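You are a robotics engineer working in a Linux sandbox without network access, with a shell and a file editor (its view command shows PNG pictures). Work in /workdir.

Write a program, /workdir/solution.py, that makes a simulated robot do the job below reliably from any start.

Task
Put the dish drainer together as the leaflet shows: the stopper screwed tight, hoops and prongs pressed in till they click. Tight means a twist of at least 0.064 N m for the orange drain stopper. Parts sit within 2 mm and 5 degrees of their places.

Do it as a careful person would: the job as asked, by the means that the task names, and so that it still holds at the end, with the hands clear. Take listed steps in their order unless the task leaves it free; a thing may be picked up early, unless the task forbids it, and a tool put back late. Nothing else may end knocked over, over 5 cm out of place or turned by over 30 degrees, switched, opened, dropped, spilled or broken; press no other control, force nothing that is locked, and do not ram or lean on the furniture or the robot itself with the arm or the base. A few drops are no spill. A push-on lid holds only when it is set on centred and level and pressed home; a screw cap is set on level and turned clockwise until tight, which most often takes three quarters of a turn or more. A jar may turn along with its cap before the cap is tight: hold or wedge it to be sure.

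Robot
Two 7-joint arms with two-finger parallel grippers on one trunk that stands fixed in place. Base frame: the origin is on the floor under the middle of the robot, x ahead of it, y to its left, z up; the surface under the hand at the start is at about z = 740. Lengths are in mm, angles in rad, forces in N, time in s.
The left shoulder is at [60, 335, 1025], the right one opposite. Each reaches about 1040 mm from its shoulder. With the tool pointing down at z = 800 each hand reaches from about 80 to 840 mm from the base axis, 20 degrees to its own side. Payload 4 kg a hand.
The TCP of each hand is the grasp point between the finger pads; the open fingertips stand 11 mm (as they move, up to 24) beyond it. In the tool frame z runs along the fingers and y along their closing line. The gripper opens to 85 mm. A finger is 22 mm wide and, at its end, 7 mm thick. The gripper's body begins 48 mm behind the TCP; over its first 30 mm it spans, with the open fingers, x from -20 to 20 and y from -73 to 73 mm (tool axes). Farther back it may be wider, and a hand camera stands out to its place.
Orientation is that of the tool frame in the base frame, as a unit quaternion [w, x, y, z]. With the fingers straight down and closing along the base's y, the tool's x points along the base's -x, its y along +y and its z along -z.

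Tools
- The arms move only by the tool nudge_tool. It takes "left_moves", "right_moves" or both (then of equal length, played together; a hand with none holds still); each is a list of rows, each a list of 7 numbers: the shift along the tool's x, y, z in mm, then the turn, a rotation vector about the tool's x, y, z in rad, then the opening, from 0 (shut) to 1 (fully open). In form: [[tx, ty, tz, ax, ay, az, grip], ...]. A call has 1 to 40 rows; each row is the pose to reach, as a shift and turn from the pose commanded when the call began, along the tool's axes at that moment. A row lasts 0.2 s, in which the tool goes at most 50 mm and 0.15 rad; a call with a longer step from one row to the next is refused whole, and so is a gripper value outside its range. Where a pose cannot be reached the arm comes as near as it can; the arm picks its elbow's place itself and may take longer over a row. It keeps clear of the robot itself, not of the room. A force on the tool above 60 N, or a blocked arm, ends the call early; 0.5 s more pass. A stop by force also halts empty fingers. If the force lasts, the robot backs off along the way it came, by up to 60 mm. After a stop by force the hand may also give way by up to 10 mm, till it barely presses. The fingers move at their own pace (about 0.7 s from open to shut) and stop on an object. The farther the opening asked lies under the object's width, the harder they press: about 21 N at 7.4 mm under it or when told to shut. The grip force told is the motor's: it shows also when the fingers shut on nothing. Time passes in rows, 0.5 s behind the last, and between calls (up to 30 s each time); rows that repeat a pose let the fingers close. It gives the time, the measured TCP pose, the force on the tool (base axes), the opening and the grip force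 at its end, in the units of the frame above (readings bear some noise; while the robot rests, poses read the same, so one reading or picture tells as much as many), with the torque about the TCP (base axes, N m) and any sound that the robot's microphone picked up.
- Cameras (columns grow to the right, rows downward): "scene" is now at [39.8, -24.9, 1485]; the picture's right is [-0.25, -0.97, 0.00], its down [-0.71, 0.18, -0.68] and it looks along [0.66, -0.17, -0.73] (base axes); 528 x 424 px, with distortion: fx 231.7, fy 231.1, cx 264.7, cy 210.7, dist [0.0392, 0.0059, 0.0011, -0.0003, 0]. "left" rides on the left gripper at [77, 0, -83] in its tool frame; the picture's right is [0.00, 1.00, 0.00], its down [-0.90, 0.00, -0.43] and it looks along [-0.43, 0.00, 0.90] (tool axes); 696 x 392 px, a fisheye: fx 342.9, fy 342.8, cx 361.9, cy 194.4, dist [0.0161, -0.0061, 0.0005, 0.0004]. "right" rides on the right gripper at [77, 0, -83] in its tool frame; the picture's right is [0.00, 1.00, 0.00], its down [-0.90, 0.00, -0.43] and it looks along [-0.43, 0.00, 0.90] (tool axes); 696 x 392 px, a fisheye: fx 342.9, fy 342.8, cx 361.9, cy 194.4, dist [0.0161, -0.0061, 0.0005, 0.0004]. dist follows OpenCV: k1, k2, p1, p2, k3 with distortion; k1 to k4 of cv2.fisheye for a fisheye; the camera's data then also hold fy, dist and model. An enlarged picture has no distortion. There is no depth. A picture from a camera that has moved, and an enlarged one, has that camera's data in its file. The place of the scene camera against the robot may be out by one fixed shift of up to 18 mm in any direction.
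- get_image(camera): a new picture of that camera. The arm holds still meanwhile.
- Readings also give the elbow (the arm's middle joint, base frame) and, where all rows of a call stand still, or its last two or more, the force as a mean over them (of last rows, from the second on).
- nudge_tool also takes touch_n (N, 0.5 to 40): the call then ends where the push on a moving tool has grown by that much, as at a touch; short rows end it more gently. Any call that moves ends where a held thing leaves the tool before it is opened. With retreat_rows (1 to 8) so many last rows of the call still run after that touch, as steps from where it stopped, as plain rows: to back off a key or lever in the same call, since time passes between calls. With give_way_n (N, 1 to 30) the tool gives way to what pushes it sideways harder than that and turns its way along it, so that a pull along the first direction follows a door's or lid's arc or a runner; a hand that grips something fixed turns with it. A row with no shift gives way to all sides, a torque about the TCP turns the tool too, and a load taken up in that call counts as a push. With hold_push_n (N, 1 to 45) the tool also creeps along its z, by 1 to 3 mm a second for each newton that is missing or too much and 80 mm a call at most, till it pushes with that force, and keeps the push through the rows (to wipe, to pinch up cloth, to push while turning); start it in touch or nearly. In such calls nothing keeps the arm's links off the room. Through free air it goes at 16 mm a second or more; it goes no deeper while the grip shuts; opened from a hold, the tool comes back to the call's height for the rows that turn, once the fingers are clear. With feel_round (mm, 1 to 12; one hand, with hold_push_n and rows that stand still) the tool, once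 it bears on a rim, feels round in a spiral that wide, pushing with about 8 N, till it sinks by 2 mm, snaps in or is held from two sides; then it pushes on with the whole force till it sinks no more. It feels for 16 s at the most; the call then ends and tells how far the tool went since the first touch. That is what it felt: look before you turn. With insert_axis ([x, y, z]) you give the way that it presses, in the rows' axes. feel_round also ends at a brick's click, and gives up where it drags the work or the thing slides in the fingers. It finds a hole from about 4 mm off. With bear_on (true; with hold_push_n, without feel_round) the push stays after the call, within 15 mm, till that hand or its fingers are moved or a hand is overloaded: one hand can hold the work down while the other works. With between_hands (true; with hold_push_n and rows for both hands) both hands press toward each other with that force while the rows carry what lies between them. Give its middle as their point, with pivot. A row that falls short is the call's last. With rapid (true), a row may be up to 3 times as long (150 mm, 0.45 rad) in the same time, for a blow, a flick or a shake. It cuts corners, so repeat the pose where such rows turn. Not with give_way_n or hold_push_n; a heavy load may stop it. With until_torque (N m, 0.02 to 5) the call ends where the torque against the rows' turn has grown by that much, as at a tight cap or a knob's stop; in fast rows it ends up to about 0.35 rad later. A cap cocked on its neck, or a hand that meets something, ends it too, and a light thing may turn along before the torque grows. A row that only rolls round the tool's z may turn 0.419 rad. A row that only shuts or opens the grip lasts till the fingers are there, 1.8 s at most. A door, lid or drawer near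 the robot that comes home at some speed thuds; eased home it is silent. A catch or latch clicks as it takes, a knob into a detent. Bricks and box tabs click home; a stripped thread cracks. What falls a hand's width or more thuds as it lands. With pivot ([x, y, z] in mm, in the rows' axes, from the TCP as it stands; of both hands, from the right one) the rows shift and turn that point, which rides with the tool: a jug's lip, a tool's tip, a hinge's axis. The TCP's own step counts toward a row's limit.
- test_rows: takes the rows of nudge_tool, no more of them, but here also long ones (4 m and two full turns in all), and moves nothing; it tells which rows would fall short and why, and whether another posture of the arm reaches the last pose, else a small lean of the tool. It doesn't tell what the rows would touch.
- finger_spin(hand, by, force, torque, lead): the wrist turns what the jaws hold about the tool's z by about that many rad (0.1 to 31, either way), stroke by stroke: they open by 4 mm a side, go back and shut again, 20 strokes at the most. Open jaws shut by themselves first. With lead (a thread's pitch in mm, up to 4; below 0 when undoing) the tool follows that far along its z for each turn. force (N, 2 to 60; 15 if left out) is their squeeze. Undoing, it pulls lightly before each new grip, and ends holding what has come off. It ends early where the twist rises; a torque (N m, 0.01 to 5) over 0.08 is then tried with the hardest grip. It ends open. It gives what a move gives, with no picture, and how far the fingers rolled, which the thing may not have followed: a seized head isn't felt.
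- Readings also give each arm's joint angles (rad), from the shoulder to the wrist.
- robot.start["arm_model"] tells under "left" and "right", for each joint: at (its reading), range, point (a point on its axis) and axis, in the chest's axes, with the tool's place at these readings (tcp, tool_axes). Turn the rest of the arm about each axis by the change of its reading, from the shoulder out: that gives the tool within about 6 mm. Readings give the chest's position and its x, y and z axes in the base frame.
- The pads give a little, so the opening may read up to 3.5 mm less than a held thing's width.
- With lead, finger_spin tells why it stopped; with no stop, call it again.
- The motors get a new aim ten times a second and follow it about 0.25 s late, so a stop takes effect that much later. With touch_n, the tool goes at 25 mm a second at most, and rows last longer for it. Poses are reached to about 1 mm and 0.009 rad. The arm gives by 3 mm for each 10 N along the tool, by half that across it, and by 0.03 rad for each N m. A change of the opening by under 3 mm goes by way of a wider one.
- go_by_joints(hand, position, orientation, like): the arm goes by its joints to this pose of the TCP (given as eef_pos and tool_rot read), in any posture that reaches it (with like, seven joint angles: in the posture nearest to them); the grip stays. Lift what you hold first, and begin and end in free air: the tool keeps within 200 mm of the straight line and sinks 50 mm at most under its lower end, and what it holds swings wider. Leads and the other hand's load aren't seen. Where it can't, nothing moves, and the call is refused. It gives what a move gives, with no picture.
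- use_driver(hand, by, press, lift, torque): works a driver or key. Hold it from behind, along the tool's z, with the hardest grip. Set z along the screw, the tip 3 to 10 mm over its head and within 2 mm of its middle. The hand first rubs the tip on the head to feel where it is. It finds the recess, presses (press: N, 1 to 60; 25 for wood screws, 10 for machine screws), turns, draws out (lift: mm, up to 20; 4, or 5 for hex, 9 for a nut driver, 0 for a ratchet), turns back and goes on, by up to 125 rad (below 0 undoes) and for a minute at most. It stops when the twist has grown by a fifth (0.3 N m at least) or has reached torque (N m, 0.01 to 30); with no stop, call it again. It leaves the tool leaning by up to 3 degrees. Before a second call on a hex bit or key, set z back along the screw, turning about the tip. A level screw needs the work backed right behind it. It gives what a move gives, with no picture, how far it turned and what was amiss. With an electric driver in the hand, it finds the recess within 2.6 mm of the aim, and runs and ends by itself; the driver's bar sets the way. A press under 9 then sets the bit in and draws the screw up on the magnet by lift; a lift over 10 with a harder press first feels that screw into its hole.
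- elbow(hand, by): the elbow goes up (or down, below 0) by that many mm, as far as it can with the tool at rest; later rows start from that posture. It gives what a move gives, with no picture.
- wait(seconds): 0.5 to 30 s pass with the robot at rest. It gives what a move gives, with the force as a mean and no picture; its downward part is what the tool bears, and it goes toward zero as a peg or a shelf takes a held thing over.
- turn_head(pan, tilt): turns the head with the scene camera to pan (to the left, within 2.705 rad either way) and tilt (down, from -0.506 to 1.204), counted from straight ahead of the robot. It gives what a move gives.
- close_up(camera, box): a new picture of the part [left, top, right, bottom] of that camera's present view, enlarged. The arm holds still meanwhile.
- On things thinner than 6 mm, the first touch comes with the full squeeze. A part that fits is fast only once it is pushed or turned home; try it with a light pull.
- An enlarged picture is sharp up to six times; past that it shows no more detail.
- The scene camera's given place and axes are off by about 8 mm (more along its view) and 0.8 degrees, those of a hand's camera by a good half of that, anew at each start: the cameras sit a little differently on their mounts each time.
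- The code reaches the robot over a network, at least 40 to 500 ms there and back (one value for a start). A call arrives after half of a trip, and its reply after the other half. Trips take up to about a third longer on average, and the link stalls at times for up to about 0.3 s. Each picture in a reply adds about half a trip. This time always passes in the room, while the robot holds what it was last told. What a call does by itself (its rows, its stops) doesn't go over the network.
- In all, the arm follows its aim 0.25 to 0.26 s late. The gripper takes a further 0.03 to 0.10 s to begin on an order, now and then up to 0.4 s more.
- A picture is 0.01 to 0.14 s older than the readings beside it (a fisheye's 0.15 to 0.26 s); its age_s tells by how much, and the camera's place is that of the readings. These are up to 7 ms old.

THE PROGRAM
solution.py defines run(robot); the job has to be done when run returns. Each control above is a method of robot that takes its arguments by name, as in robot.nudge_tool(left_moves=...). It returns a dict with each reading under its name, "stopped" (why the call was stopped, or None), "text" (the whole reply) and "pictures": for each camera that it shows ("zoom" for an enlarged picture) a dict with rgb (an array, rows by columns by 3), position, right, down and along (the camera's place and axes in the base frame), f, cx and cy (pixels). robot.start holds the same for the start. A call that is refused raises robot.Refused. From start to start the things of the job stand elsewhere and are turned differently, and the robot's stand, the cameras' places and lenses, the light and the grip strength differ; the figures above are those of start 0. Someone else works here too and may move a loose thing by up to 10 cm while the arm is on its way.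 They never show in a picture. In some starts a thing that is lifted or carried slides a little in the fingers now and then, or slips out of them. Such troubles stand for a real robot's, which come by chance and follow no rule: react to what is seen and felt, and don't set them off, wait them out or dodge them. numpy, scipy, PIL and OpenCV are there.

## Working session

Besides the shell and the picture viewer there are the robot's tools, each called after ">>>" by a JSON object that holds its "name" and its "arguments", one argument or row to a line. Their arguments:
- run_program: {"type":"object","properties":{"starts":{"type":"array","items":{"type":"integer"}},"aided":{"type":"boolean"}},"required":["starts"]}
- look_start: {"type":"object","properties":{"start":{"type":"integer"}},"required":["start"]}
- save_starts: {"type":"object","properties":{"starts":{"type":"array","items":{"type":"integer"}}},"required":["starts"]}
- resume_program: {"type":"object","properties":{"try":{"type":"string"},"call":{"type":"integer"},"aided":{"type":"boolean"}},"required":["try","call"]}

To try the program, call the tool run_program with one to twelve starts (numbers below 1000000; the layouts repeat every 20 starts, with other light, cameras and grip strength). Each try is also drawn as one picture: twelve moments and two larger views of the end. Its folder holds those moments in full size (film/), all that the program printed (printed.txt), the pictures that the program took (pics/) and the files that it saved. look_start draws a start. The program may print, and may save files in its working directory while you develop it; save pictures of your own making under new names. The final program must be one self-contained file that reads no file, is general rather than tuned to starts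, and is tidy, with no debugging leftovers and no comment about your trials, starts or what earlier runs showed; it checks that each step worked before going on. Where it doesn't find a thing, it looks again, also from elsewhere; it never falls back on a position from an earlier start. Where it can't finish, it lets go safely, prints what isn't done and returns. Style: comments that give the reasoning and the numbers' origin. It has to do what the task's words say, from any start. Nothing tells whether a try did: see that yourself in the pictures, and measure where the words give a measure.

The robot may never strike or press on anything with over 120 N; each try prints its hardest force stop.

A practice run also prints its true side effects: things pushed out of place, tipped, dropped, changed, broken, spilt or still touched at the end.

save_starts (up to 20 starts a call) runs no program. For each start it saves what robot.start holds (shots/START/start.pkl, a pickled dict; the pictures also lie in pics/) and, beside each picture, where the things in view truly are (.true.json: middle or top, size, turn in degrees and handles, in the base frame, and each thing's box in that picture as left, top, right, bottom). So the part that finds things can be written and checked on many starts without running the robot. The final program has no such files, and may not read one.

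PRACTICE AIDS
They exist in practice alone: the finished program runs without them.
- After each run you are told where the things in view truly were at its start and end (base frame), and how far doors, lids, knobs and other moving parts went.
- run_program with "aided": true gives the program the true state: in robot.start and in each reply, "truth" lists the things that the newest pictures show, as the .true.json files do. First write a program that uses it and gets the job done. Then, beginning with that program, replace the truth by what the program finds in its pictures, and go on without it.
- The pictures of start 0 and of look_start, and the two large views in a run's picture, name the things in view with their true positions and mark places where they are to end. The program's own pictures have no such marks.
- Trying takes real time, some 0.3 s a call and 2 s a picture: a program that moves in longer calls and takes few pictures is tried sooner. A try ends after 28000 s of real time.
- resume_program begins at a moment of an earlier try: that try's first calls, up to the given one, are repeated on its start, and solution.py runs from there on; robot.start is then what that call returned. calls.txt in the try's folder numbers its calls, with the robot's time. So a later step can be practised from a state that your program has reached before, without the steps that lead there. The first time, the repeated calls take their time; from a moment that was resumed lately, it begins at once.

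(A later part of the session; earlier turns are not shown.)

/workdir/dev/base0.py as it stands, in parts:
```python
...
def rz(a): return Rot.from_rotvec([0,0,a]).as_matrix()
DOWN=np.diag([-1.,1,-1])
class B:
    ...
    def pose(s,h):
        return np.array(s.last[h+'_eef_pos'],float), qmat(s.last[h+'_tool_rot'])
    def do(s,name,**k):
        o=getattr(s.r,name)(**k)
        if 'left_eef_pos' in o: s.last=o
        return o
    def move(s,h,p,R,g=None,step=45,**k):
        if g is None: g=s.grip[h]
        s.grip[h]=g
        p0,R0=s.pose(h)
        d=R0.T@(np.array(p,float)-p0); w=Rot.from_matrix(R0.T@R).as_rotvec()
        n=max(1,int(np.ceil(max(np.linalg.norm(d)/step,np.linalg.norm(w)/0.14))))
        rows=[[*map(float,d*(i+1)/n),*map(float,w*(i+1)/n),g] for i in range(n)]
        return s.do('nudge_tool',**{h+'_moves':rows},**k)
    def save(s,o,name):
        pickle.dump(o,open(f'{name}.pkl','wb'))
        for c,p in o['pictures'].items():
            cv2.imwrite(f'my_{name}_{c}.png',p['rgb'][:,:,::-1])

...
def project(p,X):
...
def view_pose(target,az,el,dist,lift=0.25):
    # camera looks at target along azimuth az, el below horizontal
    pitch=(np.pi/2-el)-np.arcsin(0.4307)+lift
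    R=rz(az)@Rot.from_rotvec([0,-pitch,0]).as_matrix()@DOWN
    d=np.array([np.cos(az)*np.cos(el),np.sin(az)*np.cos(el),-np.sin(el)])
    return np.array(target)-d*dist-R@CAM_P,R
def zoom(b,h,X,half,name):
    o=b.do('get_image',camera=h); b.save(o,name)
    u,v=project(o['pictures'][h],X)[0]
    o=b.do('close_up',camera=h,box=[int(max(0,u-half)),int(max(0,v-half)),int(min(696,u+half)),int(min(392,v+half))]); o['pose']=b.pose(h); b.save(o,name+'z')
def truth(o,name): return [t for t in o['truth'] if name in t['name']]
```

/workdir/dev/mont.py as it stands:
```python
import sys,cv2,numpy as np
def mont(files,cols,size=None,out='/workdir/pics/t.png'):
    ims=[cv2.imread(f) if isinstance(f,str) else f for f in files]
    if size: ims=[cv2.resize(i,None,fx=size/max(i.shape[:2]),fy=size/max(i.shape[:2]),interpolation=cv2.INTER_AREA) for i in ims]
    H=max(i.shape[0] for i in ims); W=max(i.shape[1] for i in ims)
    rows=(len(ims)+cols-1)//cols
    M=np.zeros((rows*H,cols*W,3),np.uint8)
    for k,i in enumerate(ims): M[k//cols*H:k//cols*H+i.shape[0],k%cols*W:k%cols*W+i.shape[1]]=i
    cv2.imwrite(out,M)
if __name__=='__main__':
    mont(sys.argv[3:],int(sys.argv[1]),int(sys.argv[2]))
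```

>>> {"name": "run_program", "arguments": {
  "starts": [3],
  "aided": true
}}

```text
start 3: the program ran to its end; ended at 75 s after 107 calls; force stops 0; side effects: none; picture: runs/004_start3/film.png
truly, at the start (base frame, mm): teal drainer base middle [391.0, -167.0, 751.0], turned 86.0 degrees; white cutlery holder middle [516.0, -391.0, 785.0], turned 72.0 degrees; orange cutlery divider middle [379.0, -424.0, 793.0], turned -88.0 degrees; white plate hoop middle [447.0, 266.0, 791.0], turned -76.0 degrees; white plate hoop middle [457.0, 225.0, 791.0], turned -76.0 degrees; white plate hoop middle [466.0, 185.0, 791.0], turned -76.0 degrees; white plate hoop middle [476.0, 144.0, 791.0], turned -76.0 degrees; white plate hoop middle [486.0, 103.0, 791.0], turned -76.0 degrees; white plate hoop middle [496.0, 62.0, 791.0], turned -76.0 degrees; orange glass prong middle [358.0, 229.0, 797.0], turned 104.0 degrees; orange glass prong middle [372.0, 171.0, 797.0], turned 104.0 degrees; orange glass prong middle [386.0, 113.0, 797.0], turned 104.0 degrees; orange glass prong middle [400.0, 54.0, 797.0], turned 104.0 degrees; orange drain stopper middle [411.0, -423.0, 763.0], turned 82.0 degrees; dish cloth middle [416.0, 494.0, 740.0], its own corners [[289.0, 624.0, 741.0], [284.0, 375.0, 741.0], [537.0, 368.0, 741.0], [541.0, 617.0, 741.0]], 100% lying open; hoop board middle [437.0, 156.0, 750.0], turned -76.0 degrees
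truly, at the end (base frame, mm): teal drainer base middle [391.0, -167.0, 751.0], turned 86.0 degrees; white cutlery holder middle [516.0, -391.0, 785.0], turned 72.0 degrees; orange cutlery divider middle [379.0, -424.0, 793.0], turned -88.0 degrees; white plate hoop middle [447.0, 266.0, 791.0], turned -76.0 degrees; white plate hoop middle [457.0, 225.0, 791.0], turned -76.0 degrees; white plate hoop middle [466.0, 185.0, 791.0], turned -76.0 degrees; white plate hoop middle [476.0, 144.0, 791.0], turned -76.0 degrees; white plate hoop middle [486.0, 103.0, 791.0], turned -76.0 degrees; white plate hoop middle [496.0, 62.0, 791.0], turned -76.0 degrees; orange glass prong middle [358.0, 229.0, 797.0], turned 104.0 degrees; orange glass prong middle [372.0, 171.0, 797.0], turned 104.0 degrees; orange glass prong middle [386.0, 113.0, 797.0], turned 104.0 degrees; orange glass prong middle [400.0, 54.0, 797.0], turned 104.0 degrees; orange drain stopper middle [411.0, -423.0, 763.0], turned 82.0 degrees; hoop board middle [437.0, 156.0, 750.0], turned -76.0 degrees; dish drainer leaflet middle [810.0, -115.0, 873.0], turned -103.0 degrees
0 [0.232, 0.312, -0.265, 1.906, 0.099, 0.934, 2.597] [185.4, -305.4, 1429.1] [-1.2 -1.2  0.8]
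-45 [1.096, 0.284, 0.33, 2.035, 0.279, 0.852, 1.389] [119.3, -228.3, 1426.8] [ 0.3  1.2 -1.9]
-90 [0.763, 0.288, 0.421, 1.946, -0.143, 0.941, 1.3] [152.0, -251.5, 1427.9] [1.3 0.  1.7]
-135 [0.845, 0.099, 0.567, 2.246, -0.25, 0.648, 0.682] [96.7, -300.6, 1442.4] [-0.2  0.5 -0.5]
-180 [1.045, 0.312, 0.73, 1.976, -0.244, 0.946, -0.195] [136.3, -219.9, 1425.4] [-0.1  0.5 -0.3]
-180 [1.798, 0.024, 0.867, 2.519, 0.831, 0.463, -1.66] [62.7, -314.0, 1444.6] [-0.4 -0.3  0.9]
-225 [0.782, 0.433, 0.738, 1.854, -0.483, 1.147, -0.609] [193.9, -207.0, 1405.2] [ 0.3  0.3 -1.3]
-270 [1.234, 0.415, 1.035, 1.944, -0.424, 1.021, -1.581] [126.3, -169.0, 1406.0] [-0.5 -0.8  0.9]
t: 62.3
left_eef_pos: [449.7, 209.3, 1053.7]
left_tool_rot: [0.376, 0.598, 0.599, -0.377]
left_wrist_force: [-0.1, -0.1, -0.2]
left_torque: [0.01, 0.0, -0.04]
left_finger_gap: 85.5
left_finger_force: 0.1
left_joint angles: [-0.002, 0.501, 0.548, 1.864, -1.098, 1.744, -0.627]
left_elbow: [263.5, 336.9, 1391.1]
right_eef_pos: [449.5, -99.8, 950.3]
right_tool_rot: [0.002, 1.0, -0.002, 0.0]
right_wrist_force: [-0.1, 0.0, 0.9]
right_torque: [-0.03, 0.0, -0.05]
right_finger_gap: 85.2
right_finger_force: 0.1
right_joint angles: [0.92, 0.461, 0.569, 1.646, -0.267, 1.114, -0.283]
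right_elbow: [180.7, -181.1, 1402.8]
left joints allow a turn about the tool's z of: [3.84, -2.443]
chest position: [0.1, 0.0, 1024.8]
chest axes: [[1.0, 0.0, -0.0001], [0.0, 1.0, 0.0], [0.0001, 0.0, 1.0]]
head pan, tilt: [-0.18, 1.028]
85.2 (array([449.5, -99.8, 950.3]), array([[ 9.999920e-01, -3.999968e-03, -7.999936e-06],
       [-3.999968e-03, -9.999840e-01, -3.999968e-03],
       [ 7.999936e-06,  3.999968e-03, -9.999920e-01]]))
85.2 (array([450.3, -99.2, 949.1]), array([[-0.00282785,  0.999995  , -0.00141642],
       [ 0.999995  ,  0.00282985,  0.00141242],
       [ 0.00141642, -0.00141242, -0.999998  ]]))
25.1 (array([ 449.9, -100.1,  949.3]), array([[-0.0028438 ,  0.999987  , -0.0042332 ],
       [ 0.99997099,  0.0028138 , -0.007078  ],
       [-0.007066  , -0.0042532 , -0.99996599]]))
0.0 (array([449.5, -99.3, 950.4]), array([[-0.00141642,  0.99999001,  0.00423926],
       [ 0.999998  ,  0.00141042,  0.00141642],
       [ 0.00141042,  0.00424126, -0.99999001]]))
```

```bash
cd /workdir/runs/004_start3; python3 ../../dev/mont.py 4 520 my_g[0-3]z_zoom.png my_v0z_zoom.png my_v0_0z_zoom.png my_v4_1z_zoom.png my_v5_0z_zoom.png
```

```text
(no output)
```

View /workdir/pics/t.png

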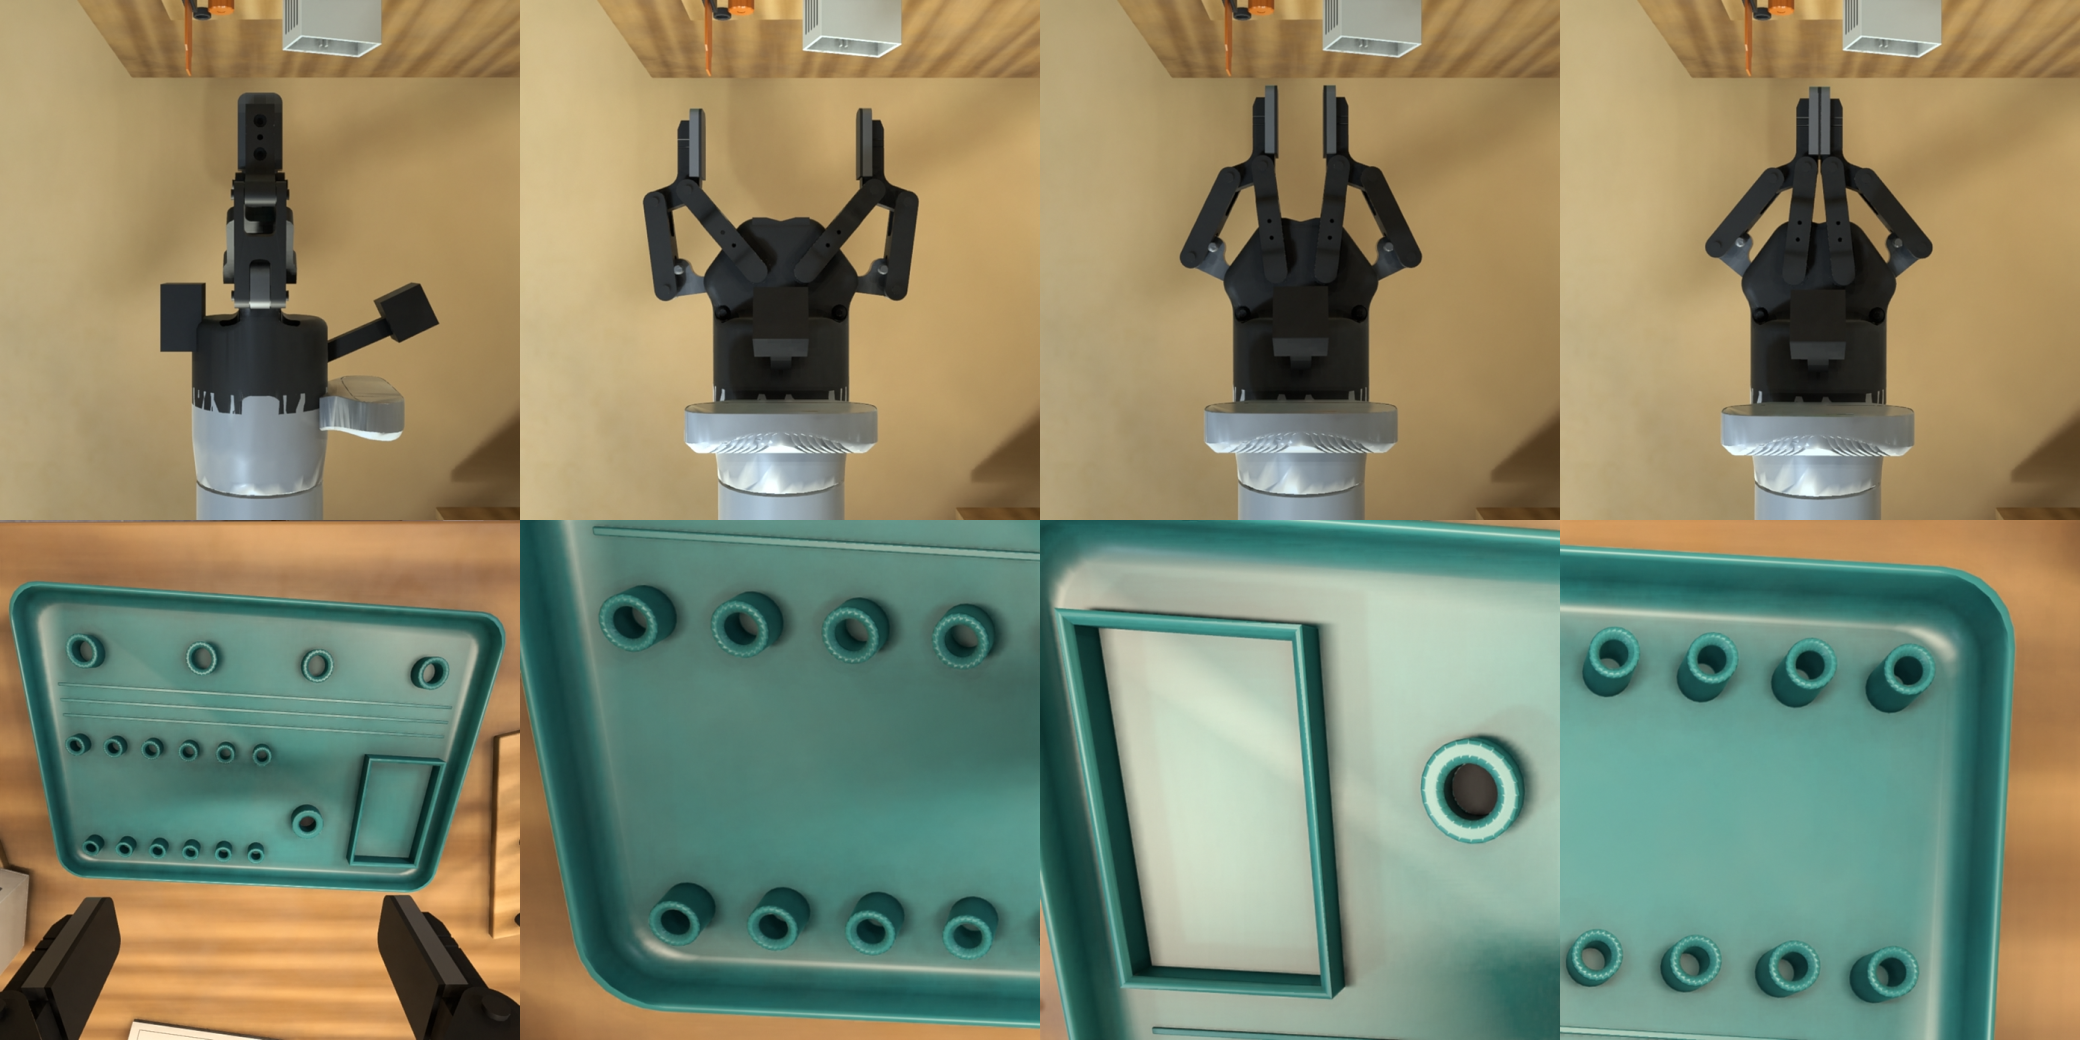

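```bash
cd /workdir; cat > dev/off.py <<'E'
import sys; sys.path.insert(0,'/workdir/dev')
from base0 import *
from mont import mont
def load(run,name):
    o=pickle.load(open(f'/workdir/runs/{run}/{name}.pkl','rb')); return list(o['pictures'].values())[0],o
def rect(p,O,U,V,nu,nv):
    # picture resampled on the plane O+i*U+j*V
    i,j=np.meshgrid(np.arange(nu),np.arange(nv))
    X=np.array(O)+i[...,None]*np.array(U)+j[...,None]*np.array(V)
    uv=project(p,X.reshape(-1,3)).reshape(nv,nu,2).astype(np.float32)
    return cv2.remap(p['rgb'][:,:,::-1],uv[...,0],uv[...,1],cv2.INTER_CUBIC)
def grid(im,x0,y0,sx,sy,step):
    im=im.copy(); H,W=im.shape[:2]
    for k in range(-100,100):
        c=(k*step-x0)/sx; r=(k*step-y0)/sy
        if 0<=c<W: cv2.line(im,(int(round(c)),0),(int(round(c)),H),(0,255,255),1); cv2.putText(im,str(k*step),(int(c)+2,10),0,0.35,(0,0,255))
        if 0<=r<H: cv2.line(im,(0,int(round(r))),(W,int(round(r))),(0,255,255),1); cv2.putText(im,str(k*step),(2,int(r)-2),0,0.35,(0,0,255))
    return im
E
python3 - <<'E'
import sys; sys.path.insert(0,'/workdir/dev')
from off import *
ims=[]
for k in [0,1,2]:
    p,o=load('004_start3',f'g{k}z')
    im=rect(p,[450-110,-100,950-40],[0.4,0,0],[0,0,0.4],550,600)
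    ims.append(grid(cv2.convertScaleAbs(im,alpha=1.8),-110,40,0.4,-0.4,20))
mont(ims,3)
E
```

```text
(no output)
```

View /workdir/pics/t.png

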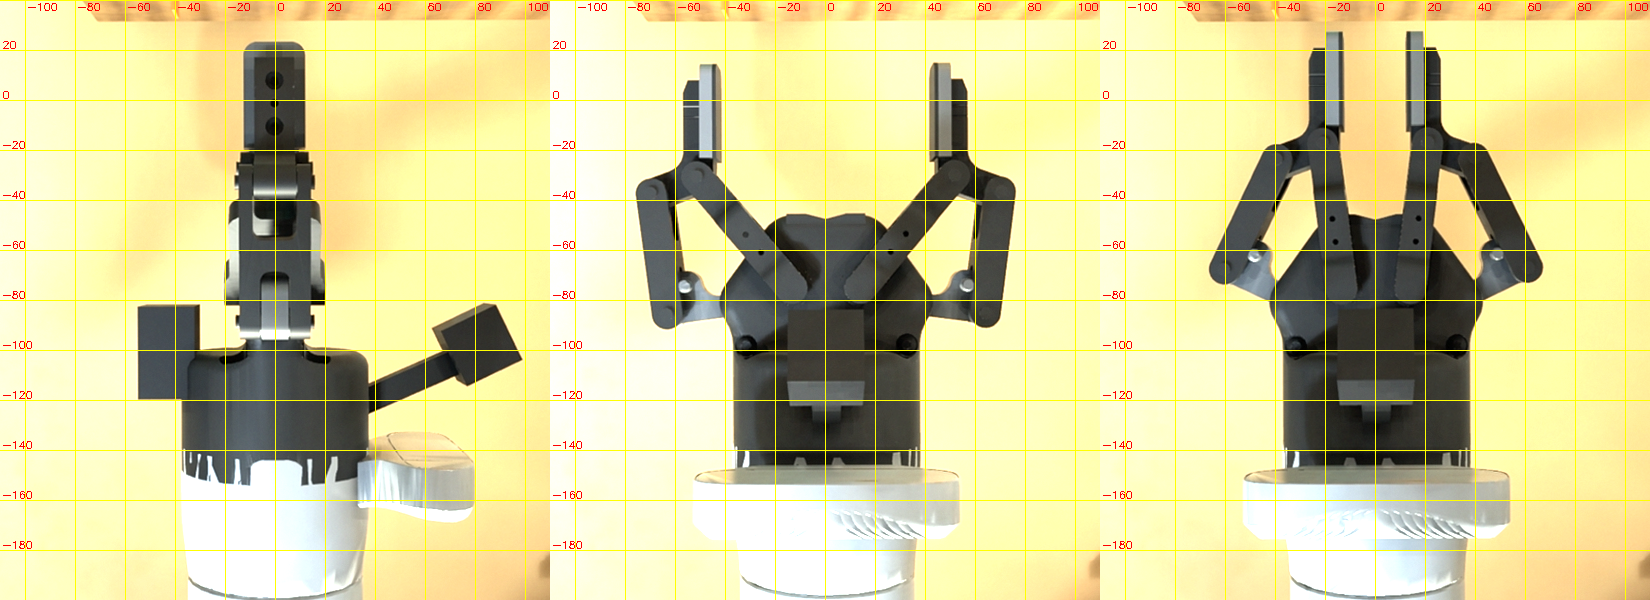

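```bash
cd /workdir
cat > dev/ba.py <<'E'
from off import *
from scipy.optimize import least_squares
from scipy.ndimage import map_coordinates, gaussian_filter
S=[(-124+26*i,y,758,5.7) for y in (6,-74) for i in range(6)]+[(-112.5+75*i,68,758,8.5) for i in range(4)]+[(42,-42,758,9.5)]
S=np.array(S,float)
pics=[load('004_start3',f'v{k}_{j}z')[0] for k in range(8) for j in range(4)]
def corr(p,d):
    R=np.stack([p['right'],p['down'],p['along']],1); q=dict(p)
    q['position']=p['position']+R@d[:3]; R=R@Rot.from_rotvec(d[3:6]).as_matrix()
    q['right'],q['down'],q['along']=R.T
    if len(d)>6: q['f']=p['f']*(1+d[6])
    return q
Rb=rz(np.radians(86)); O=np.array([391,-167,0.])
X=S[:,:3]@Rb.T+O
def ring(p,c,r,W):
    g=gaussian_filter(p['rgb'].astype(float).sum(2),0.8); rid=g-gaussian_filter(g,3)
    a=np.linspace(0,2*np.pi,48,endpoint=False); best=None
    c=c.copy()
    for w,st in [(W,0.25),(0.3,0.05)]:
        o=np.arange(-w,w+1e-6,st); dx,dy=np.meshgrid(o,o)
        P=c+np.stack([dx.ravel(),dy.ravel(),0*dx.ravel()],1)[:,None]+r*np.stack([np.cos(a),np.sin(a),0*a],1)[None]
        uv=project(p,P.reshape(-1,3))
        if uv.min()<2 or uv.max()>693: return None
        v=np.tanh(map_coordinates(rid,[uv[:,1],uv[:,0]],order=1)/25).reshape(-1,48).mean(1)
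        k=v.argmax(); c=c+[dx.ravel()[k],dy.ravel()[k],0]
    return c,v.max()
d=np.zeros(7); rad=S[:,3].copy()
if __name__=='__main__':
  for it in range(3):
    obs=[]; rr={}
    for i,p in enumerate(pics):
        q=corr(p,d)
        for j in range(17):
            uv=project(q,X[j])[0]
            if uv.min()<50 or uv.max()>646: continue
            best=None
            for r in (rad[j]+np.array([-.4,0,.4]) if it==0 else rad[j]+np.array([-.15,0,.15])):
                o=ring(q,X[j],r,6 if it==0 else 1.5)
                if o and (best is None or o[1]>best[1]): best=(*o,r)
            if best and best[1]>0.3: obs.append((i,j,project(q,best[0])[0])); rr.setdefault(j,[]).append(best[2])
    for grp in [range(12),range(12,16),[16]]:
        rad[list(grp)]=np.mean(sum([rr.get(j,[]) for j in grp],[]))
    def res(x):
        Q=[corr(p,np.r_[x[:6],0]) for p in pics]; Y=x[7:].reshape(-1,3)
        return np.concatenate([project(Q[i],Y[j])[0]-uv for i,j,uv in obs])
    s=least_squares(res,np.r_[d,X.ravel()],loss='cauchy',f_scale=2,x_scale=np.r_[1,1,1,.005,.005,.005,.005,np.ones(51)],max_nfev=25)
    d=s.x[:7]; d[6]=0; X=s.x[7:].reshape(-1,3)
    print(len(obs),'med',np.median(np.abs(s.fun)),'d',np.round(d,4),'rad',rad[[0,12,16]])
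  print(np.round((X-O)@Rb,2))
  pickle.dump((d,X,obs),open('/workdir/dev/ba.pkl','wb'))
E
cd dev; time python3 ba.py
```

```text
86 med 0.4019940662643222 d [ 3.6214e+00  7.3950e-01  3.0712e+00  1.7000e-03 -7.0000e-04  1.0500e-02
  0.0000e+00] rad [5.70784314 8.5        9.5       ]
94 med 0.4347055939571902 d [ 3.6619e+00  1.8150e+00 -1.5913e+00  2.3000e-03 -1.0000e-04  8.3000e-03
  0.0000e+00] rad [5.66573787 8.35517241 9.6125    ]
95 med 0.41975377184166973 d [ 3.6967e+00  1.8337e+00 -2.3406e+00  1.8000e-03 -3.0000e-04  8.8000e-03
  0.0000e+00] rad [5.75625512 8.42758621 9.7625    ]
[[-1.2491000e+02  5.7400000e+00  7.5652000e+02]
 [-9.8990000e+01  5.7500000e+00  7.5638000e+02]
 [-7.2940000e+01  5.7600000e+00  7.5635000e+02]
 [-4.6830000e+01  5.8200000e+00  7.5624000e+02]
 [ 5.8380590e+04  6.9368540e+04  1.1121303e+05]
 [ 2.5019860e+04  1.6101980e+04  2.3388108e+05]
 [-1.2512000e+02 -7.4460000e+01  7.5591000e+02]
 [-9.8950000e+01 -7.4410000e+01  7.5611000e+02]
 [-7.2900000e+01 -7.4330000e+01  7.5608000e+02]
 [-4.6840000e+01 -7.4300000e+01  7.5599000e+02]
 [-1.6649528e+05 -4.5908200e+03 -4.4969200e+04]
 [ 9.1755800e+04 -2.5553800e+04 -2.8981280e+04]
 [-1.1126000e+02  6.5750000e+01  7.5815000e+02]
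 [-3.7050000e+01  6.5850000e+01  7.5811000e+02]
 [ 3.7170000e+01  6.5990000e+01  7.5818000e+02]
 [ 1.1090000e+02  6.6080000e+01  7.5906000e+02]
 [ 4.3060000e+01 -4.3690000e+01  7.5521000e+02]]
real	0m19.104s
user	0m21.610s
sys	0m0.159s
```

```bash
cd /workdir/dev; python3 - <<'E'
from ba import *
d,X,obs=pickle.load(open('ba.pkl','rb'))
ims=[]
for j,pj in [(2,0),(13,2),(16,1)]:
    for k in [0,1,4,5,7]:
        q=corr(pics[k*4+pj],d)
        im=rect(q,X[j]-Rb@[15,15,0],Rb@[0.1,0,0],Rb@[0,0.1,0],300,300)
        for r in range(-14,15,2): cv2.line(im,(150+r*10,148),(150+r*10,152),(0,255,255),1)
        ims.append(im)
mont(ims,5)
E
```

```text
(no output)
```

View /workdir/pics/t.png

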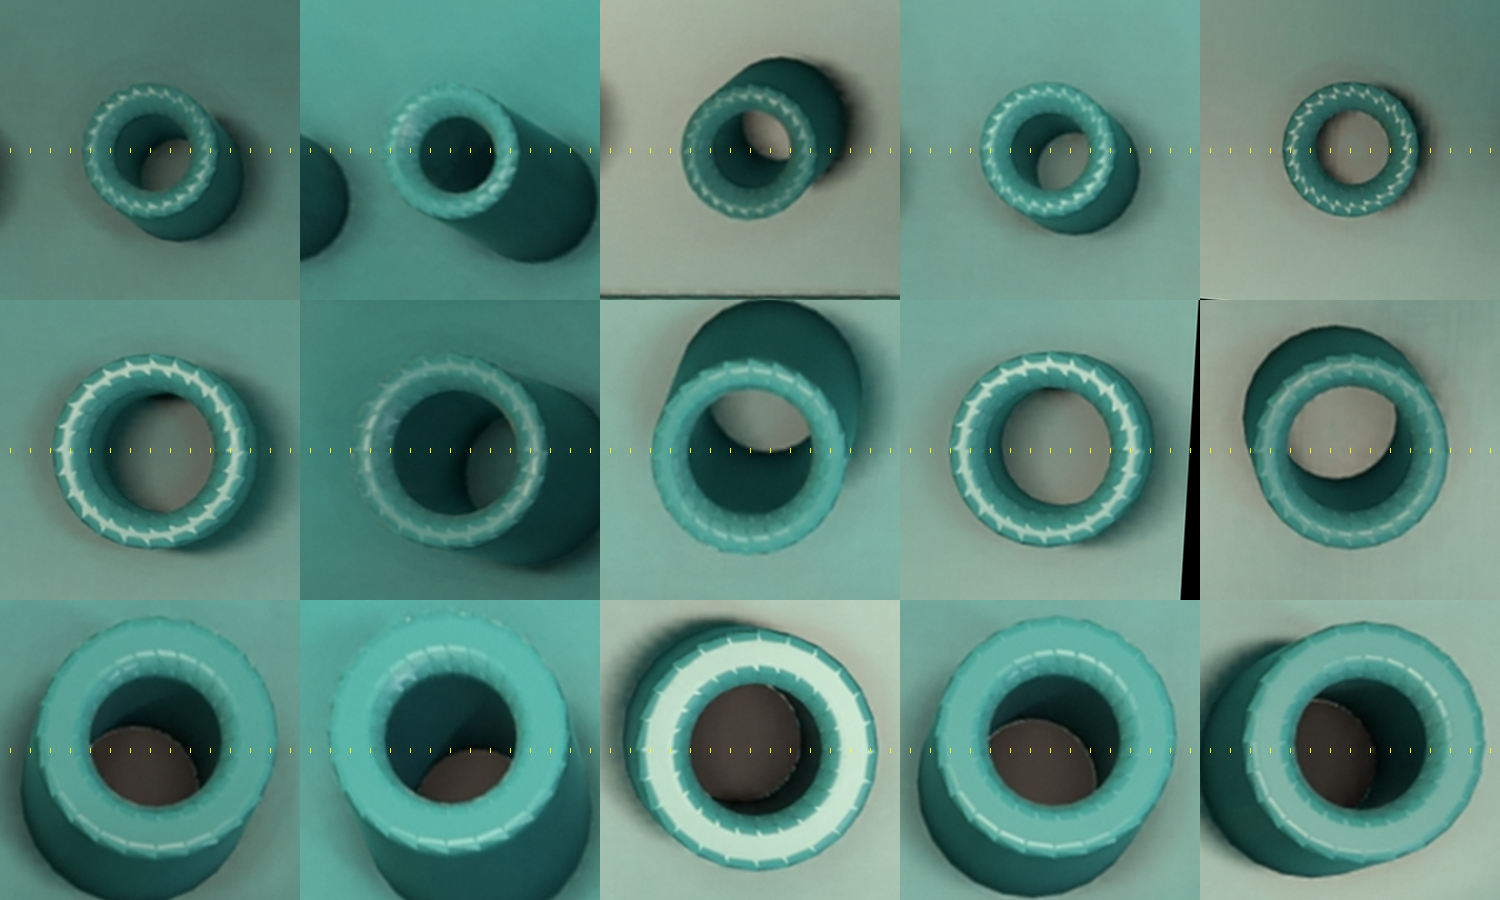

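```bash
cd /workdir
cat >> dev/base0.py <<'E'
def brief(b,tag,h='right'):
    o=b.last; p,R=b.pose(h)
    extra=[l for l in o['text'].split('\n') if not any(l.startswith(x) for x in ['t:','left_','right_','chest','head','left joints','right joints'])]
    print(tag,'t',o['t'],p,np.round(Rot.from_matrix(R@DOWN.T).as_rotvec(),3),'F',o[h+'_wrist_force'],'T',o[h+'_torque'],'gap',o[h+'_finger_gap'],o[h+'_finger_force'],o['stopped'],extra)
def fine(b,h,p,R,g=None,n=3):
    for i in range(n):
        b.move(h,p,R,g)
        if np.abs(b.pose(h)[0]-p).max()<0.25: break
def rows(b,h,rs,**k): return b.do('nudge_tool',**{h+'_moves':[[float(x) for x in r] for r in rs]},**k)
def grip(b,h,g,n=5):
    b.grip[h]=g; return rows(b,h,[[0,0,0,0,0,0,g]]*n)
E
cat dev/base0.py > solution.py; cat >> solution.py <<'E'
def run(robot):
    b=B(robot); s=robot.start; h='right'
    base=np.array([391.2,-167,0]); Rb=rz(np.radians(86.07))
    def W(x,y,z): return base+Rb@[x,y,z]
    R=rz(np.radians(-180))@DOWN
    b.move(h,[400,-160,950],rz(-1.5)@DOWN); b.move(h,[400,-160,950],R); brief(b,'m')
    for i in range(4):
        rows(b,h,[[0.3,0,0,0,0,0,1]]); brief(b,'x+.3')
    for i in range(4):
        rows(b,h,[[-0.3,0,0,0,0,0,1]]); brief(b,'x-.3')
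    for i in range(4):
        b.move(h,[420,-130,950],R); brief(b,'conv')
    b.move('left',*view_pose([400,-100,900],-np.pi/2,0.25,330,0.0))
    def side(name,dz):
        fine(b,h,[400,-100,940],rz(np.radians(-180))@DOWN); zoom(b,'left',np.array([400,-100,940-dz]),70,name+'L'); print(name,b.pose(h))
        zoom(b,h,np.array([400,-100,940-dz]),110,name+'R')
        fine(b,h,[400,-100,940],rz(np.radians(-90))@DOWN); zoom(b,'left',np.array([400,-100,940-dz]),70,name+'L2'); print(name,b.pose(h))
    # stopper
    R=rz(np.radians(-88-180))@DOWN
    b.move(h,[411,-423,950],rz(np.radians(-178))@DOWN,0.45); R=rz(np.radians(-178))@DOWN
    b.move(h,[411,-423,900],rz(np.radians(-178))@DOWN,0.45)
    R=rz(np.radians(-225))@DOWN
    pickle.dump(0,open('x.pkl','wb'))
    # prong first (physics test only)
    R=rz(np.radians(-166))@DOWN
    b.move(h,[400,-100,950],R,0.35)
    fine(b,h,[400,54,900],R); fine(b,h,[400,54,828],R); brief(b,'at prong'); grip(b,h,0); brief(b,'gripped')
    b.move(h,[400,54,860],R,step=8); brief(b,'lift'); b.move(h,[400,54,950],R)
    side('prong',40)
    R=rz(np.radians(-180))@DOWN
    t=W(111,66,0)
    fine(b,h,t+[0,0,870],R); fine(b,h,t+[0,0,842],R); brief(b,'hover')
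    for i in range(10):
        rows(b,h,[[0,0,2.5,0,0,0,0]]); brief(b,'push')
        if b.last['right_wrist_force'][2]>35: break
    zoom(b,'left',t+[0,0,780],60,'prongin')
    grip(b,h,0.35); brief(b,'open'); b.move(h,t+[0,0,950],R)
    o=b.do('get_image',camera='scene'); print(truth(o,'prong'))
    # hoop
    R=rz(np.radians(-166))@DOWN
    fine(b,h,[496,62,900],R,0.25); fine(b,h,[496,62,843],R); brief(b,'at hoop'); grip(b,h,0); brief(b,'gripped')
    b.move(h,[496,62,875],R,step=8); brief(b,'lift'); b.move(h,[496,62,970],R)
    side('hoop',55)
    R=rz(np.radians(-183.93))@DOWN
    t=W(5,-34.2,0)
    fine(b,h,t+[0,0,940],R);fine(b,h,t+[0,0,880],R); fine(b,h,t+[0,0,855],R); brief(b,'hover')
    for i in range(12):
        rows(b,h,[[0,0,2.5,0,0,0,0]]); brief(b,'push')
        if b.last['right_wrist_force'][2]>35: break
    zoom(b,'left',t+[0,0,780],60,'hoopin')
    grip(b,h,0.2); brief(b,'open'); b.move(h,t+[0,0,950],R)
    o=b.do('get_image',camera='scene'); print(truth(o,'hoop'))
E
```

```text
(no output)
```

>>> {"name": "run_program", "arguments": {
  "starts": [3],
  "aided": true
}}

```text
start 3: the program ran to its end; ended at 127 s after 107 calls; force stops 0; side effects: none; picture: runs/005_start3/film.png
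truly, at the start (base frame, mm): teal drainer base middle [391.0, -167.0, 751.0], turned 86.0 degrees; white cutlery holder middle [516.0, -391.0, 785.0], turned 72.0 degrees; orange cutlery divider middle [379.0, -424.0, 793.0], turned -88.0 degrees; white plate hoop middle [447.0, 266.0, 791.0], turned -76.0 degrees; white plate hoop middle [457.0, 225.0, 791.0], turned -76.0 degrees; white plate hoop middle [466.0, 185.0, 791.0], turned -76.0 degrees; white plate hoop middle [476.0, 144.0, 791.0], turned -76.0 degrees; white plate hoop middle [486.0, 103.0, 791.0], turned -76.0 degrees; white plate hoop middle [496.0, 62.0, 791.0], turned -76.0 degrees; orange glass prong middle [358.0, 229.0, 797.0], turned 104.0 degrees; orange glass prong middle [372.0, 171.0, 797.0], turned 104.0 degrees; orange glass prong middle [386.0, 113.0, 797.0], turned 104.0 degrees; orange glass prong middle [400.0, 54.0, 797.0], turned 104.0 degrees; orange drain stopper middle [411.0, -423.0, 763.0], turned 82.0 degrees; dish cloth middle [416.0, 494.0, 740.0], its own corners [[289.0, 624.0, 741.0], [284.0, 375.0, 741.0], [537.0, 368.0, 741.0], [541.0, 617.0, 741.0]], 100% lying open; hoop board middle [437.0, 156.0, 750.0], turned -76.0 degrees
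truly, at the end (base frame, mm): teal drainer base middle [389.0, -166.0, 751.0], turned 87.0 degrees; white cutlery holder middle [516.0, -391.0, 785.0], turned 72.0 degrees; orange cutlery divider middle [379.0, -424.0, 793.0], turned -88.0 degrees; white plate hoop middle [444.0, 263.0, 791.0], turned -77.0 degrees; white plate hoop middle [453.0, 222.0, 791.0], turned -77.0 degrees; white plate hoop middle [463.0, 181.0, 791.0], turned -77.0 degrees; white plate hoop middle [473.0, 140.0, 791.0], turned -77.0 degrees; white plate hoop middle [482.0, 100.0, 791.0], turned -77.0 degrees; white plate hoop middle [424.0, -162.0, 788.0], turned -93.0 degrees; orange glass prong middle [355.0, 227.0, 797.0], turned 103.0 degrees; orange glass prong middle [368.0, 168.0, 797.0], turned 103.0 degrees; orange glass prong middle [382.0, 110.0, 797.0], turned 103.0 degrees; orange glass prong middle [331.0, -51.0, 793.0], turned 90.0 degrees; orange drain stopper middle [411.0, -423.0, 763.0], turned 82.0 degrees; hoop board middle [434.0, 153.0, 750.0], turned -77.0 degrees; fittings board middle [440.0, -457.0, 754.0], turned -88.0 degrees
8.0 38.9 None []
push t 111.7 [ 426.7 -163.   851. ] [0.009 0.    3.072] F [-0.2, -0.6, 4.7] T [-0.01, 0.06, 0.0] gap 8.0 39.0 None []
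push t 112.7 [ 426.8 -162.9  850.8] [0.009 0.    3.072] F [-1.0, -0.3, 8.0] T [-0.08, 0.09, 0.02] gap 8.0 39.0 None []
push t 113.7 [ 427.1 -161.2  850.4] [ 0.006 -0.006  3.072] F [-2.5, 0.4, 14.1] T [-0.05, 0.15, -0.01] gap 8.0 38.0 None []
push t 114.7 [ 427.4 -161.   850.3] [ 0.006 -0.012  3.072] F [-2.3, 1.7, 17.9] T [0.02, 0.15, 0.04] gap 8.0 38.6 None []
push t 115.7 [ 427.6 -161.1  850.2] [-3.000e-03 -1.200e-02  3.072e+00] F [-2.2, 2.5, 21.2] T [0.03, 0.09, -0.02] gap 8.0 38.5 None []
push t 116.6 [ 427.9 -159.3  849.7] [-0.006 -0.015  3.074] F [-3.2, 3.3, 25.9] T [0.04, 0.08, -0.04] gap 8.0 38.6 None []
push t 117.6 [ 428.6 -159.1  847.4] [-0.012 -0.018  3.073] F [-2.1, 3.3, 26.5] T [0.08, 0.03, 0.0] gap 8.0 39.1 None []
push t 118.6 [ 429.1 -159.1  844.6] [-0.012 -0.018  3.073] F [-2.2, 3.9, 25.8] T [0.03, 0.04, -0.03] gap 8.0 38.2 None []
push t 119.6 [ 429.7 -159.8  841.9] [-0.015 -0.018  3.073] F [-1.9, 1.9, 26.7] T [0.04, 0.02, 0.02] gap 8.0 38.5 None []
push t 120.6 [ 430.2 -158.6  840.3] [-0.015 -0.018  3.071] F [-0.7, 2.4, 26.1] T [0.01, 0.02, 0.01] gap 8.0 38.4 None []
push t 121.6 [ 430.1 -159.6  837.9] [-0.018 -0.018  3.071] F [-0.3, 3.9, 26.4] T [0.01, -0.02, 0.02] gap 8.0 38.8 None []
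open t 125.0 [ 431.2 -159.4  837.3] [-0.018 -0.018  3.071] F [0.0, 0.2, 0.3] T [-0.04, 0.03, 0.01] gap 17.3 0.0 None []
[{'name': 'white plate hoop', 'centre': [444.0, 263.0, 791.0], 'size': [11.0, 91.0, 84.0], 'yaw': -77.0, 'tilt': 0, 'foot_top_z': [749.0, 833.0]}, {'name': 'white plate hoop', 'centre': [453.0, 222.0, 791.0], 'size': [11.0, 91.0, 84.0], 'yaw': -77.0, 'tilt': 0, 'foot_top_z': [749.0, 833.0]}, {'name': 'white plate hoop', 'centre': [463.0, 181.0, 791.0], 'size': [11.0, 91.0, 84.0], 'yaw': -77.0, 'tilt': 0, 'foot_top_z': [749.0, 833.0]}, {'name': 'white plate hoop', 'centre': [473.0, 140.0, 791.0], 'size': [11.0, 91.0, 84.0], 'yaw': -77.0, 'tilt': 0, 'foot_top_z': [749.0, 833.0]}, {'name': 'white plate hoop', 'centre': [482.0, 100.0, 791.0], 'size': [11.0, 91.0, 84.0], 'yaw': -77.0, 'tilt': 0, 'foot_top_z': [749.0, 833.0]}, {'name': 'white plate hoop', 'centre': [425.0, -163.0, 788.0], 'size': [11.0, 91.0, 84.0], 'yaw': -93.0, 'tilt': 1, 'foot_top_z': [746.0, 831.0]}, {'name': 'hoop board', 'centre': [434.0, 153.0, 750.0], 'size': [260.0, 190.0, 21.0], 'yaw': -77.0, 'tilt': 0, 'foot_top_z': [740.0, 761.0]}]
```

```bash
cd /workdir/runs/005_start3; cut -c1-190 printed.txt | grep -v "^ \|^\[{" | head -48;  python3 ../../dev/mont.py 4 500 my_prong{L,L2,R,in}z_zoom.png my_hoop{L,L2,R,in}z_zoom.png
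```

```text
m t 6.1 [ 399.8 -160.8  950.3] [3.00e-03 3.00e-03 3.14e+00] F [1.1, 0.5, 0.4] T [0.03, 0.01, 0.01] gap 85.2 0.2 None []
x+.3 t 7.1 [ 399.8 -160.9  950.1] [-6.00e-03 -3.00e-03 -3.14e+00] F [-0.6, 0.4, 0.0] T [0.01, 0.0, 0.0] gap 85.2 0.0 None []
x+.3 t 8.1 [ 399.3 -162.   950.1] [-6.00e-03 -3.00e-03 -3.14e+00] F [0.8, 0.4, 0.2] T [-0.01, 0.01, 0.04] gap 85.2 0.2 None []
x+.3 t 9.1 [ 400.7 -162.2  950.5] [-6.00e-03 -3.00e-03 -3.14e+00] F [-0.4, 0.4, 0.5] T [0.01, 0.0, 0.0] gap 85.2 0.1 None []
x+.3 t 10.1 [ 400.6 -162.1  950.5] [-6.00e-03 -3.00e-03 -3.14e+00] F [-1.1, 0.0, 0.9] T [-0.02, 0.02, 0.0] gap 85.2 0.1 None []
x-.3 t 11.1 [ 400.6 -162.1  950.5] [-6.00e-03 -3.00e-03 -3.14e+00] F [0.6, -0.2, -0.2] T [0.01, -0.05, -0.01] gap 85.2 0.1 None []
x-.3 t 12.1 [ 400.8 -160.9  950.2] [-6.00e-03 -3.00e-03 -3.14e+00] F [0.9, 0.5, 0.4] T [-0.01, -0.03, 0.05] gap 85.2 0.1 None []
x-.3 t 13.1 [ 400.8 -161.   950.1] [-6.00e-03 -3.00e-03 -3.14e+00] F [1.5, 0.1, 0.7] T [-0.01, 0.01, -0.01] gap 85.2 0.2 None []
x-.3 t 14.1 [ 399.7 -160.7  950.1] [-6.00e-03 -3.00e-03 -3.14e+00] F [-0.8, 0.0, -0.4] T [0.01, 0.03, 0.01] gap 85.2 0.0 None []
conv t 15.1 [ 421.  -129.3  950. ] [ 0.009 -0.006 -3.142] F [0.1, 0.1, -0.7] T [0.0, -0.04, -0.01] gap 85.2 0.0 None []
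conv t 16.0 [ 419.9 -130.5  950.1] [3.000e-03 0.000e+00 3.142e+00] F [-0.4, -0.2, -0.3] T [-0.01, -0.02, -0.03] gap 85.2 0.0 None []
conv t 17.0 [ 419.9 -130.5  949.9] [3.000e-03 3.000e-03 3.142e+00] F [-0.2, 0.7, -0.1] T [-0.02, -0.02, 0.01] gap 85.2 0.1 None []
conv t 18.1 [ 419.  -129.7  949.8] [-0.     0.013 -3.142] F [0.2, 0.9, -0.2] T [0.02, -0.01, -0.01] gap 85.2 0.0 None []
at prong t 34.3 [401.9  53.3 831.9] [ 0.02   0.029 -2.905] F [3.7, -7.0, 36.2] T [3.03, -0.91, -0.57] gap 30.1 0.0 None []
gripped t 36.6 [402.7  52.8 832.2] [ 0.02   0.029 -2.903] F [3.3, -7.9, 35.1] T [3.04, -0.92, -0.56] gap 13.1 39.0 None []
lift t 38.2 [398.   50.8 846.7] [-0.047 -0.021 -2.911] F [3.8, -12.8, 18.9] T [2.84, -0.42, -0.74] gap 13.1 39.2 None []
prong (array([ 399.6, -100.1,  939.9]), array([[ 0.99995   , -0.00800579, -0.00599184],
prong (array([399. , -99.5, 940.2]), array([[-1.00030109e-06,  9.99999000e-01,  1.41442574e-03],
hover t 59.2 [332.8 -51.4 842.1] [-0.00e+00 -3.00e-03 -3.14e+00] F [-0.4, -0.6, 0.9] T [-0.02, 0.0, 0.01] gap 13.1 38.5 None []
push t 60.3 [332.9 -51.3 842. ] [-0.   -0.   -3.14] F [1.0, 0.5, 3.9] T [-0.01, 0.05, 0.01] gap 13.1 39.5 None []
push t 61.2 [333.7 -51.1 841.6] [-0.00e+00  3.00e-03 -3.14e+00] F [-0.4, -0.6, 11.0] T [0.0, 0.13, 0.05] gap 13.1 38.4 None []
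push t 62.2 [333.8 -52.1 837.8] [ 3.000e-03 -3.000e-03 -3.142e+00] F [2.1, 0.0, -0.7] T [0.01, 0.07, 0.01] gap 13.1 38.8 None []
push t 63.2 [333.  -51.2 832.3] [-0.00e+00 -3.00e-03 -3.14e+00] F [1.2, -1.5, 0.1] T [-0.03, 0.01, -0.02] gap 13.1 39.6 None []
push t 64.3 [332.9 -51.2 830.2] [-0.   -0.   -3.14] F [0.5, 0.2, 0.2] T [-0.04, -0.01, 0.0] gap 13.1 38.7 None []
push t 65.3 [332.6 -51.1 828.2] [ 3.00e-03 -0.00e+00 -3.14e+00] F [-0.5, -0.7, 2.9] T [-0.07, -0.04, 0.0] gap 13.1 39.2 None ['heard: snap']
push t 66.3 [332.6 -51.  828.2] [-0.00e+00 -3.00e-03 -3.14e+00] F [-1.4, -1.7, 10.0] T [-0.11, 0.0, 0.01] gap 13.1 39.3 None []
push t 67.3 [332.7 -50.9 828.2] [-0.   -0.   -3.14] F [-2.3, -3.0, 12.8] T [-0.12, 0.04, 0.03] gap 13.1 38.5 None []
push t 68.2 [332.8 -50.7 828.1] [-0.   -0.   -3.14] F [-1.9, -3.0, 18.9] T [-0.16, 0.1, 0.01] gap 13.1 39.0 None []
push t 69.2 [332.9 -50.7 828.1] [-0.     0.006 -3.14 ] F [-3.0, -3.2, 24.2] T [-0.07, 0.14, -0.01] gap 13.1 38.7 None []
open t 72.6 [333.5 -50.9 828. ] [ 3.00e-03  6.00e-03 -3.14e+00] F [0.2, -0.3, 0.0] T [-0.02, 0.0, -0.01] gap 29.5 0.1 None []
at hoop t 81.2 [495.8  62.1 842.9] [-0.009  0.003 -2.893] F [-0.3, 0.0, 0.7] T [-0.04, 0.0, 0.02] gap 21.7 0.2 None []
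gripped t 83.5 [496.  62. 843.] [-0.006  0.003 -2.901] F [-0.1, -0.4, 0.5] T [0.01, -0.01, -0.26] gap 8.3 38.9 None []
lift t 85.0 [496.1  61.1 875.6] [ 0.006 -0.003 -2.891] F [0.1, -0.5, 0.1] T [-0.03, 0.0, 0.02] gap 8.3 38.8 None []
hoop (array([ 400.7, -100.1,  940.6]), array([[ 9.99998e-01,  1.99998e-03, -5.99994e-06],
hoop (array([399.9, -99.8, 940.1]), array([[ 2.82879772e-03,  9.99995999e-01, -1.20033850e-05],
hover t 109.7 [ 426.3 -163.1  854.8] [0.006 0.    3.072] F [0.0, 0.8, -0.2] T [0.02, 0.01, 0.02] gap 8.0 38.4 None []
push t 110.7 [ 426.4 -163.2  851.4] [0.006 0.    3.072] F [-0.7, -0.2, 0.2] T [-0.01, 0.03, -0.02] gap 8.0 38.9 None []
push t 111.7 [ 426.7 -163.   851. ] [0.009 0.    3.072] F [-0.2, -0.6, 4.7] T [-0.01, 0.06, 0.0] gap 8.0 39.0 None []
push t 112.7 [ 426.8 -162.9  850.8] [0.009 0.    3.072] F [-1.0, -0.3, 8.0] T [-0.08, 0.09, 0.02] gap 8.0 39.0 None []
push t 113.7 [ 427.1 -161.2  850.4] [ 0.006 -0.006  3.072] F [-2.5, 0.4, 14.1] T [-0.05, 0.15, -0.01] gap 8.0 38.0 None []
push t 114.7 [ 427.4 -161.   850.3] [ 0.006 -0.012  3.072] F [-2.3, 1.7, 17.9] T [0.02, 0.15, 0.04] gap 8.0 38.6 None []
push t 115.7 [ 427.6 -161.1  850.2] [-3.000e-03 -1.200e-02  3.072e+00] F [-2.2, 2.5, 21.2] T [0.03, 0.09, -0.02] gap 8.0 38.5 None []
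push t 116.6 [ 427.9 -159.3  849.7] [-0.006 -0.015  3.074] F [-3.2, 3.3, 25.9] T [0.04, 0.08, -0.04] gap 8.0 38.6 None []
push t 117.6 [ 428.6 -159.1  847.4] [-0.012 -0.018  3.073] F [-2.1, 3.3, 26.5] T [0.08, 0.03, 0.0] gap 8.0 39.1 None []
push t 118.6 [ 429.1 -159.1  844.6] [-0.012 -0.018  3.073] F [-2.2, 3.9, 25.8] T [0.03, 0.04, -0.03] gap 8.0 38.2 None []
push t 119.6 [ 429.7 -159.8  841.9] [-0.015 -0.018  3.073] F [-1.9, 1.9, 26.7] T [0.04, 0.02, 0.02] gap 8.0 38.5 None []
push t 120.6 [ 430.2 -158.6  840.3] [-0.015 -0.018  3.071] F [-0.7, 2.4, 26.1] T [0.01, 0.02, 0.01] gap 8.0 38.4 None []
push t 121.6 [ 430.1 -159.6  837.9] [-0.018 -0.018  3.071] F [-0.3, 3.9, 26.4] T [0.01, -0.02, 0.02] gap 8.0 38.8 None []
```

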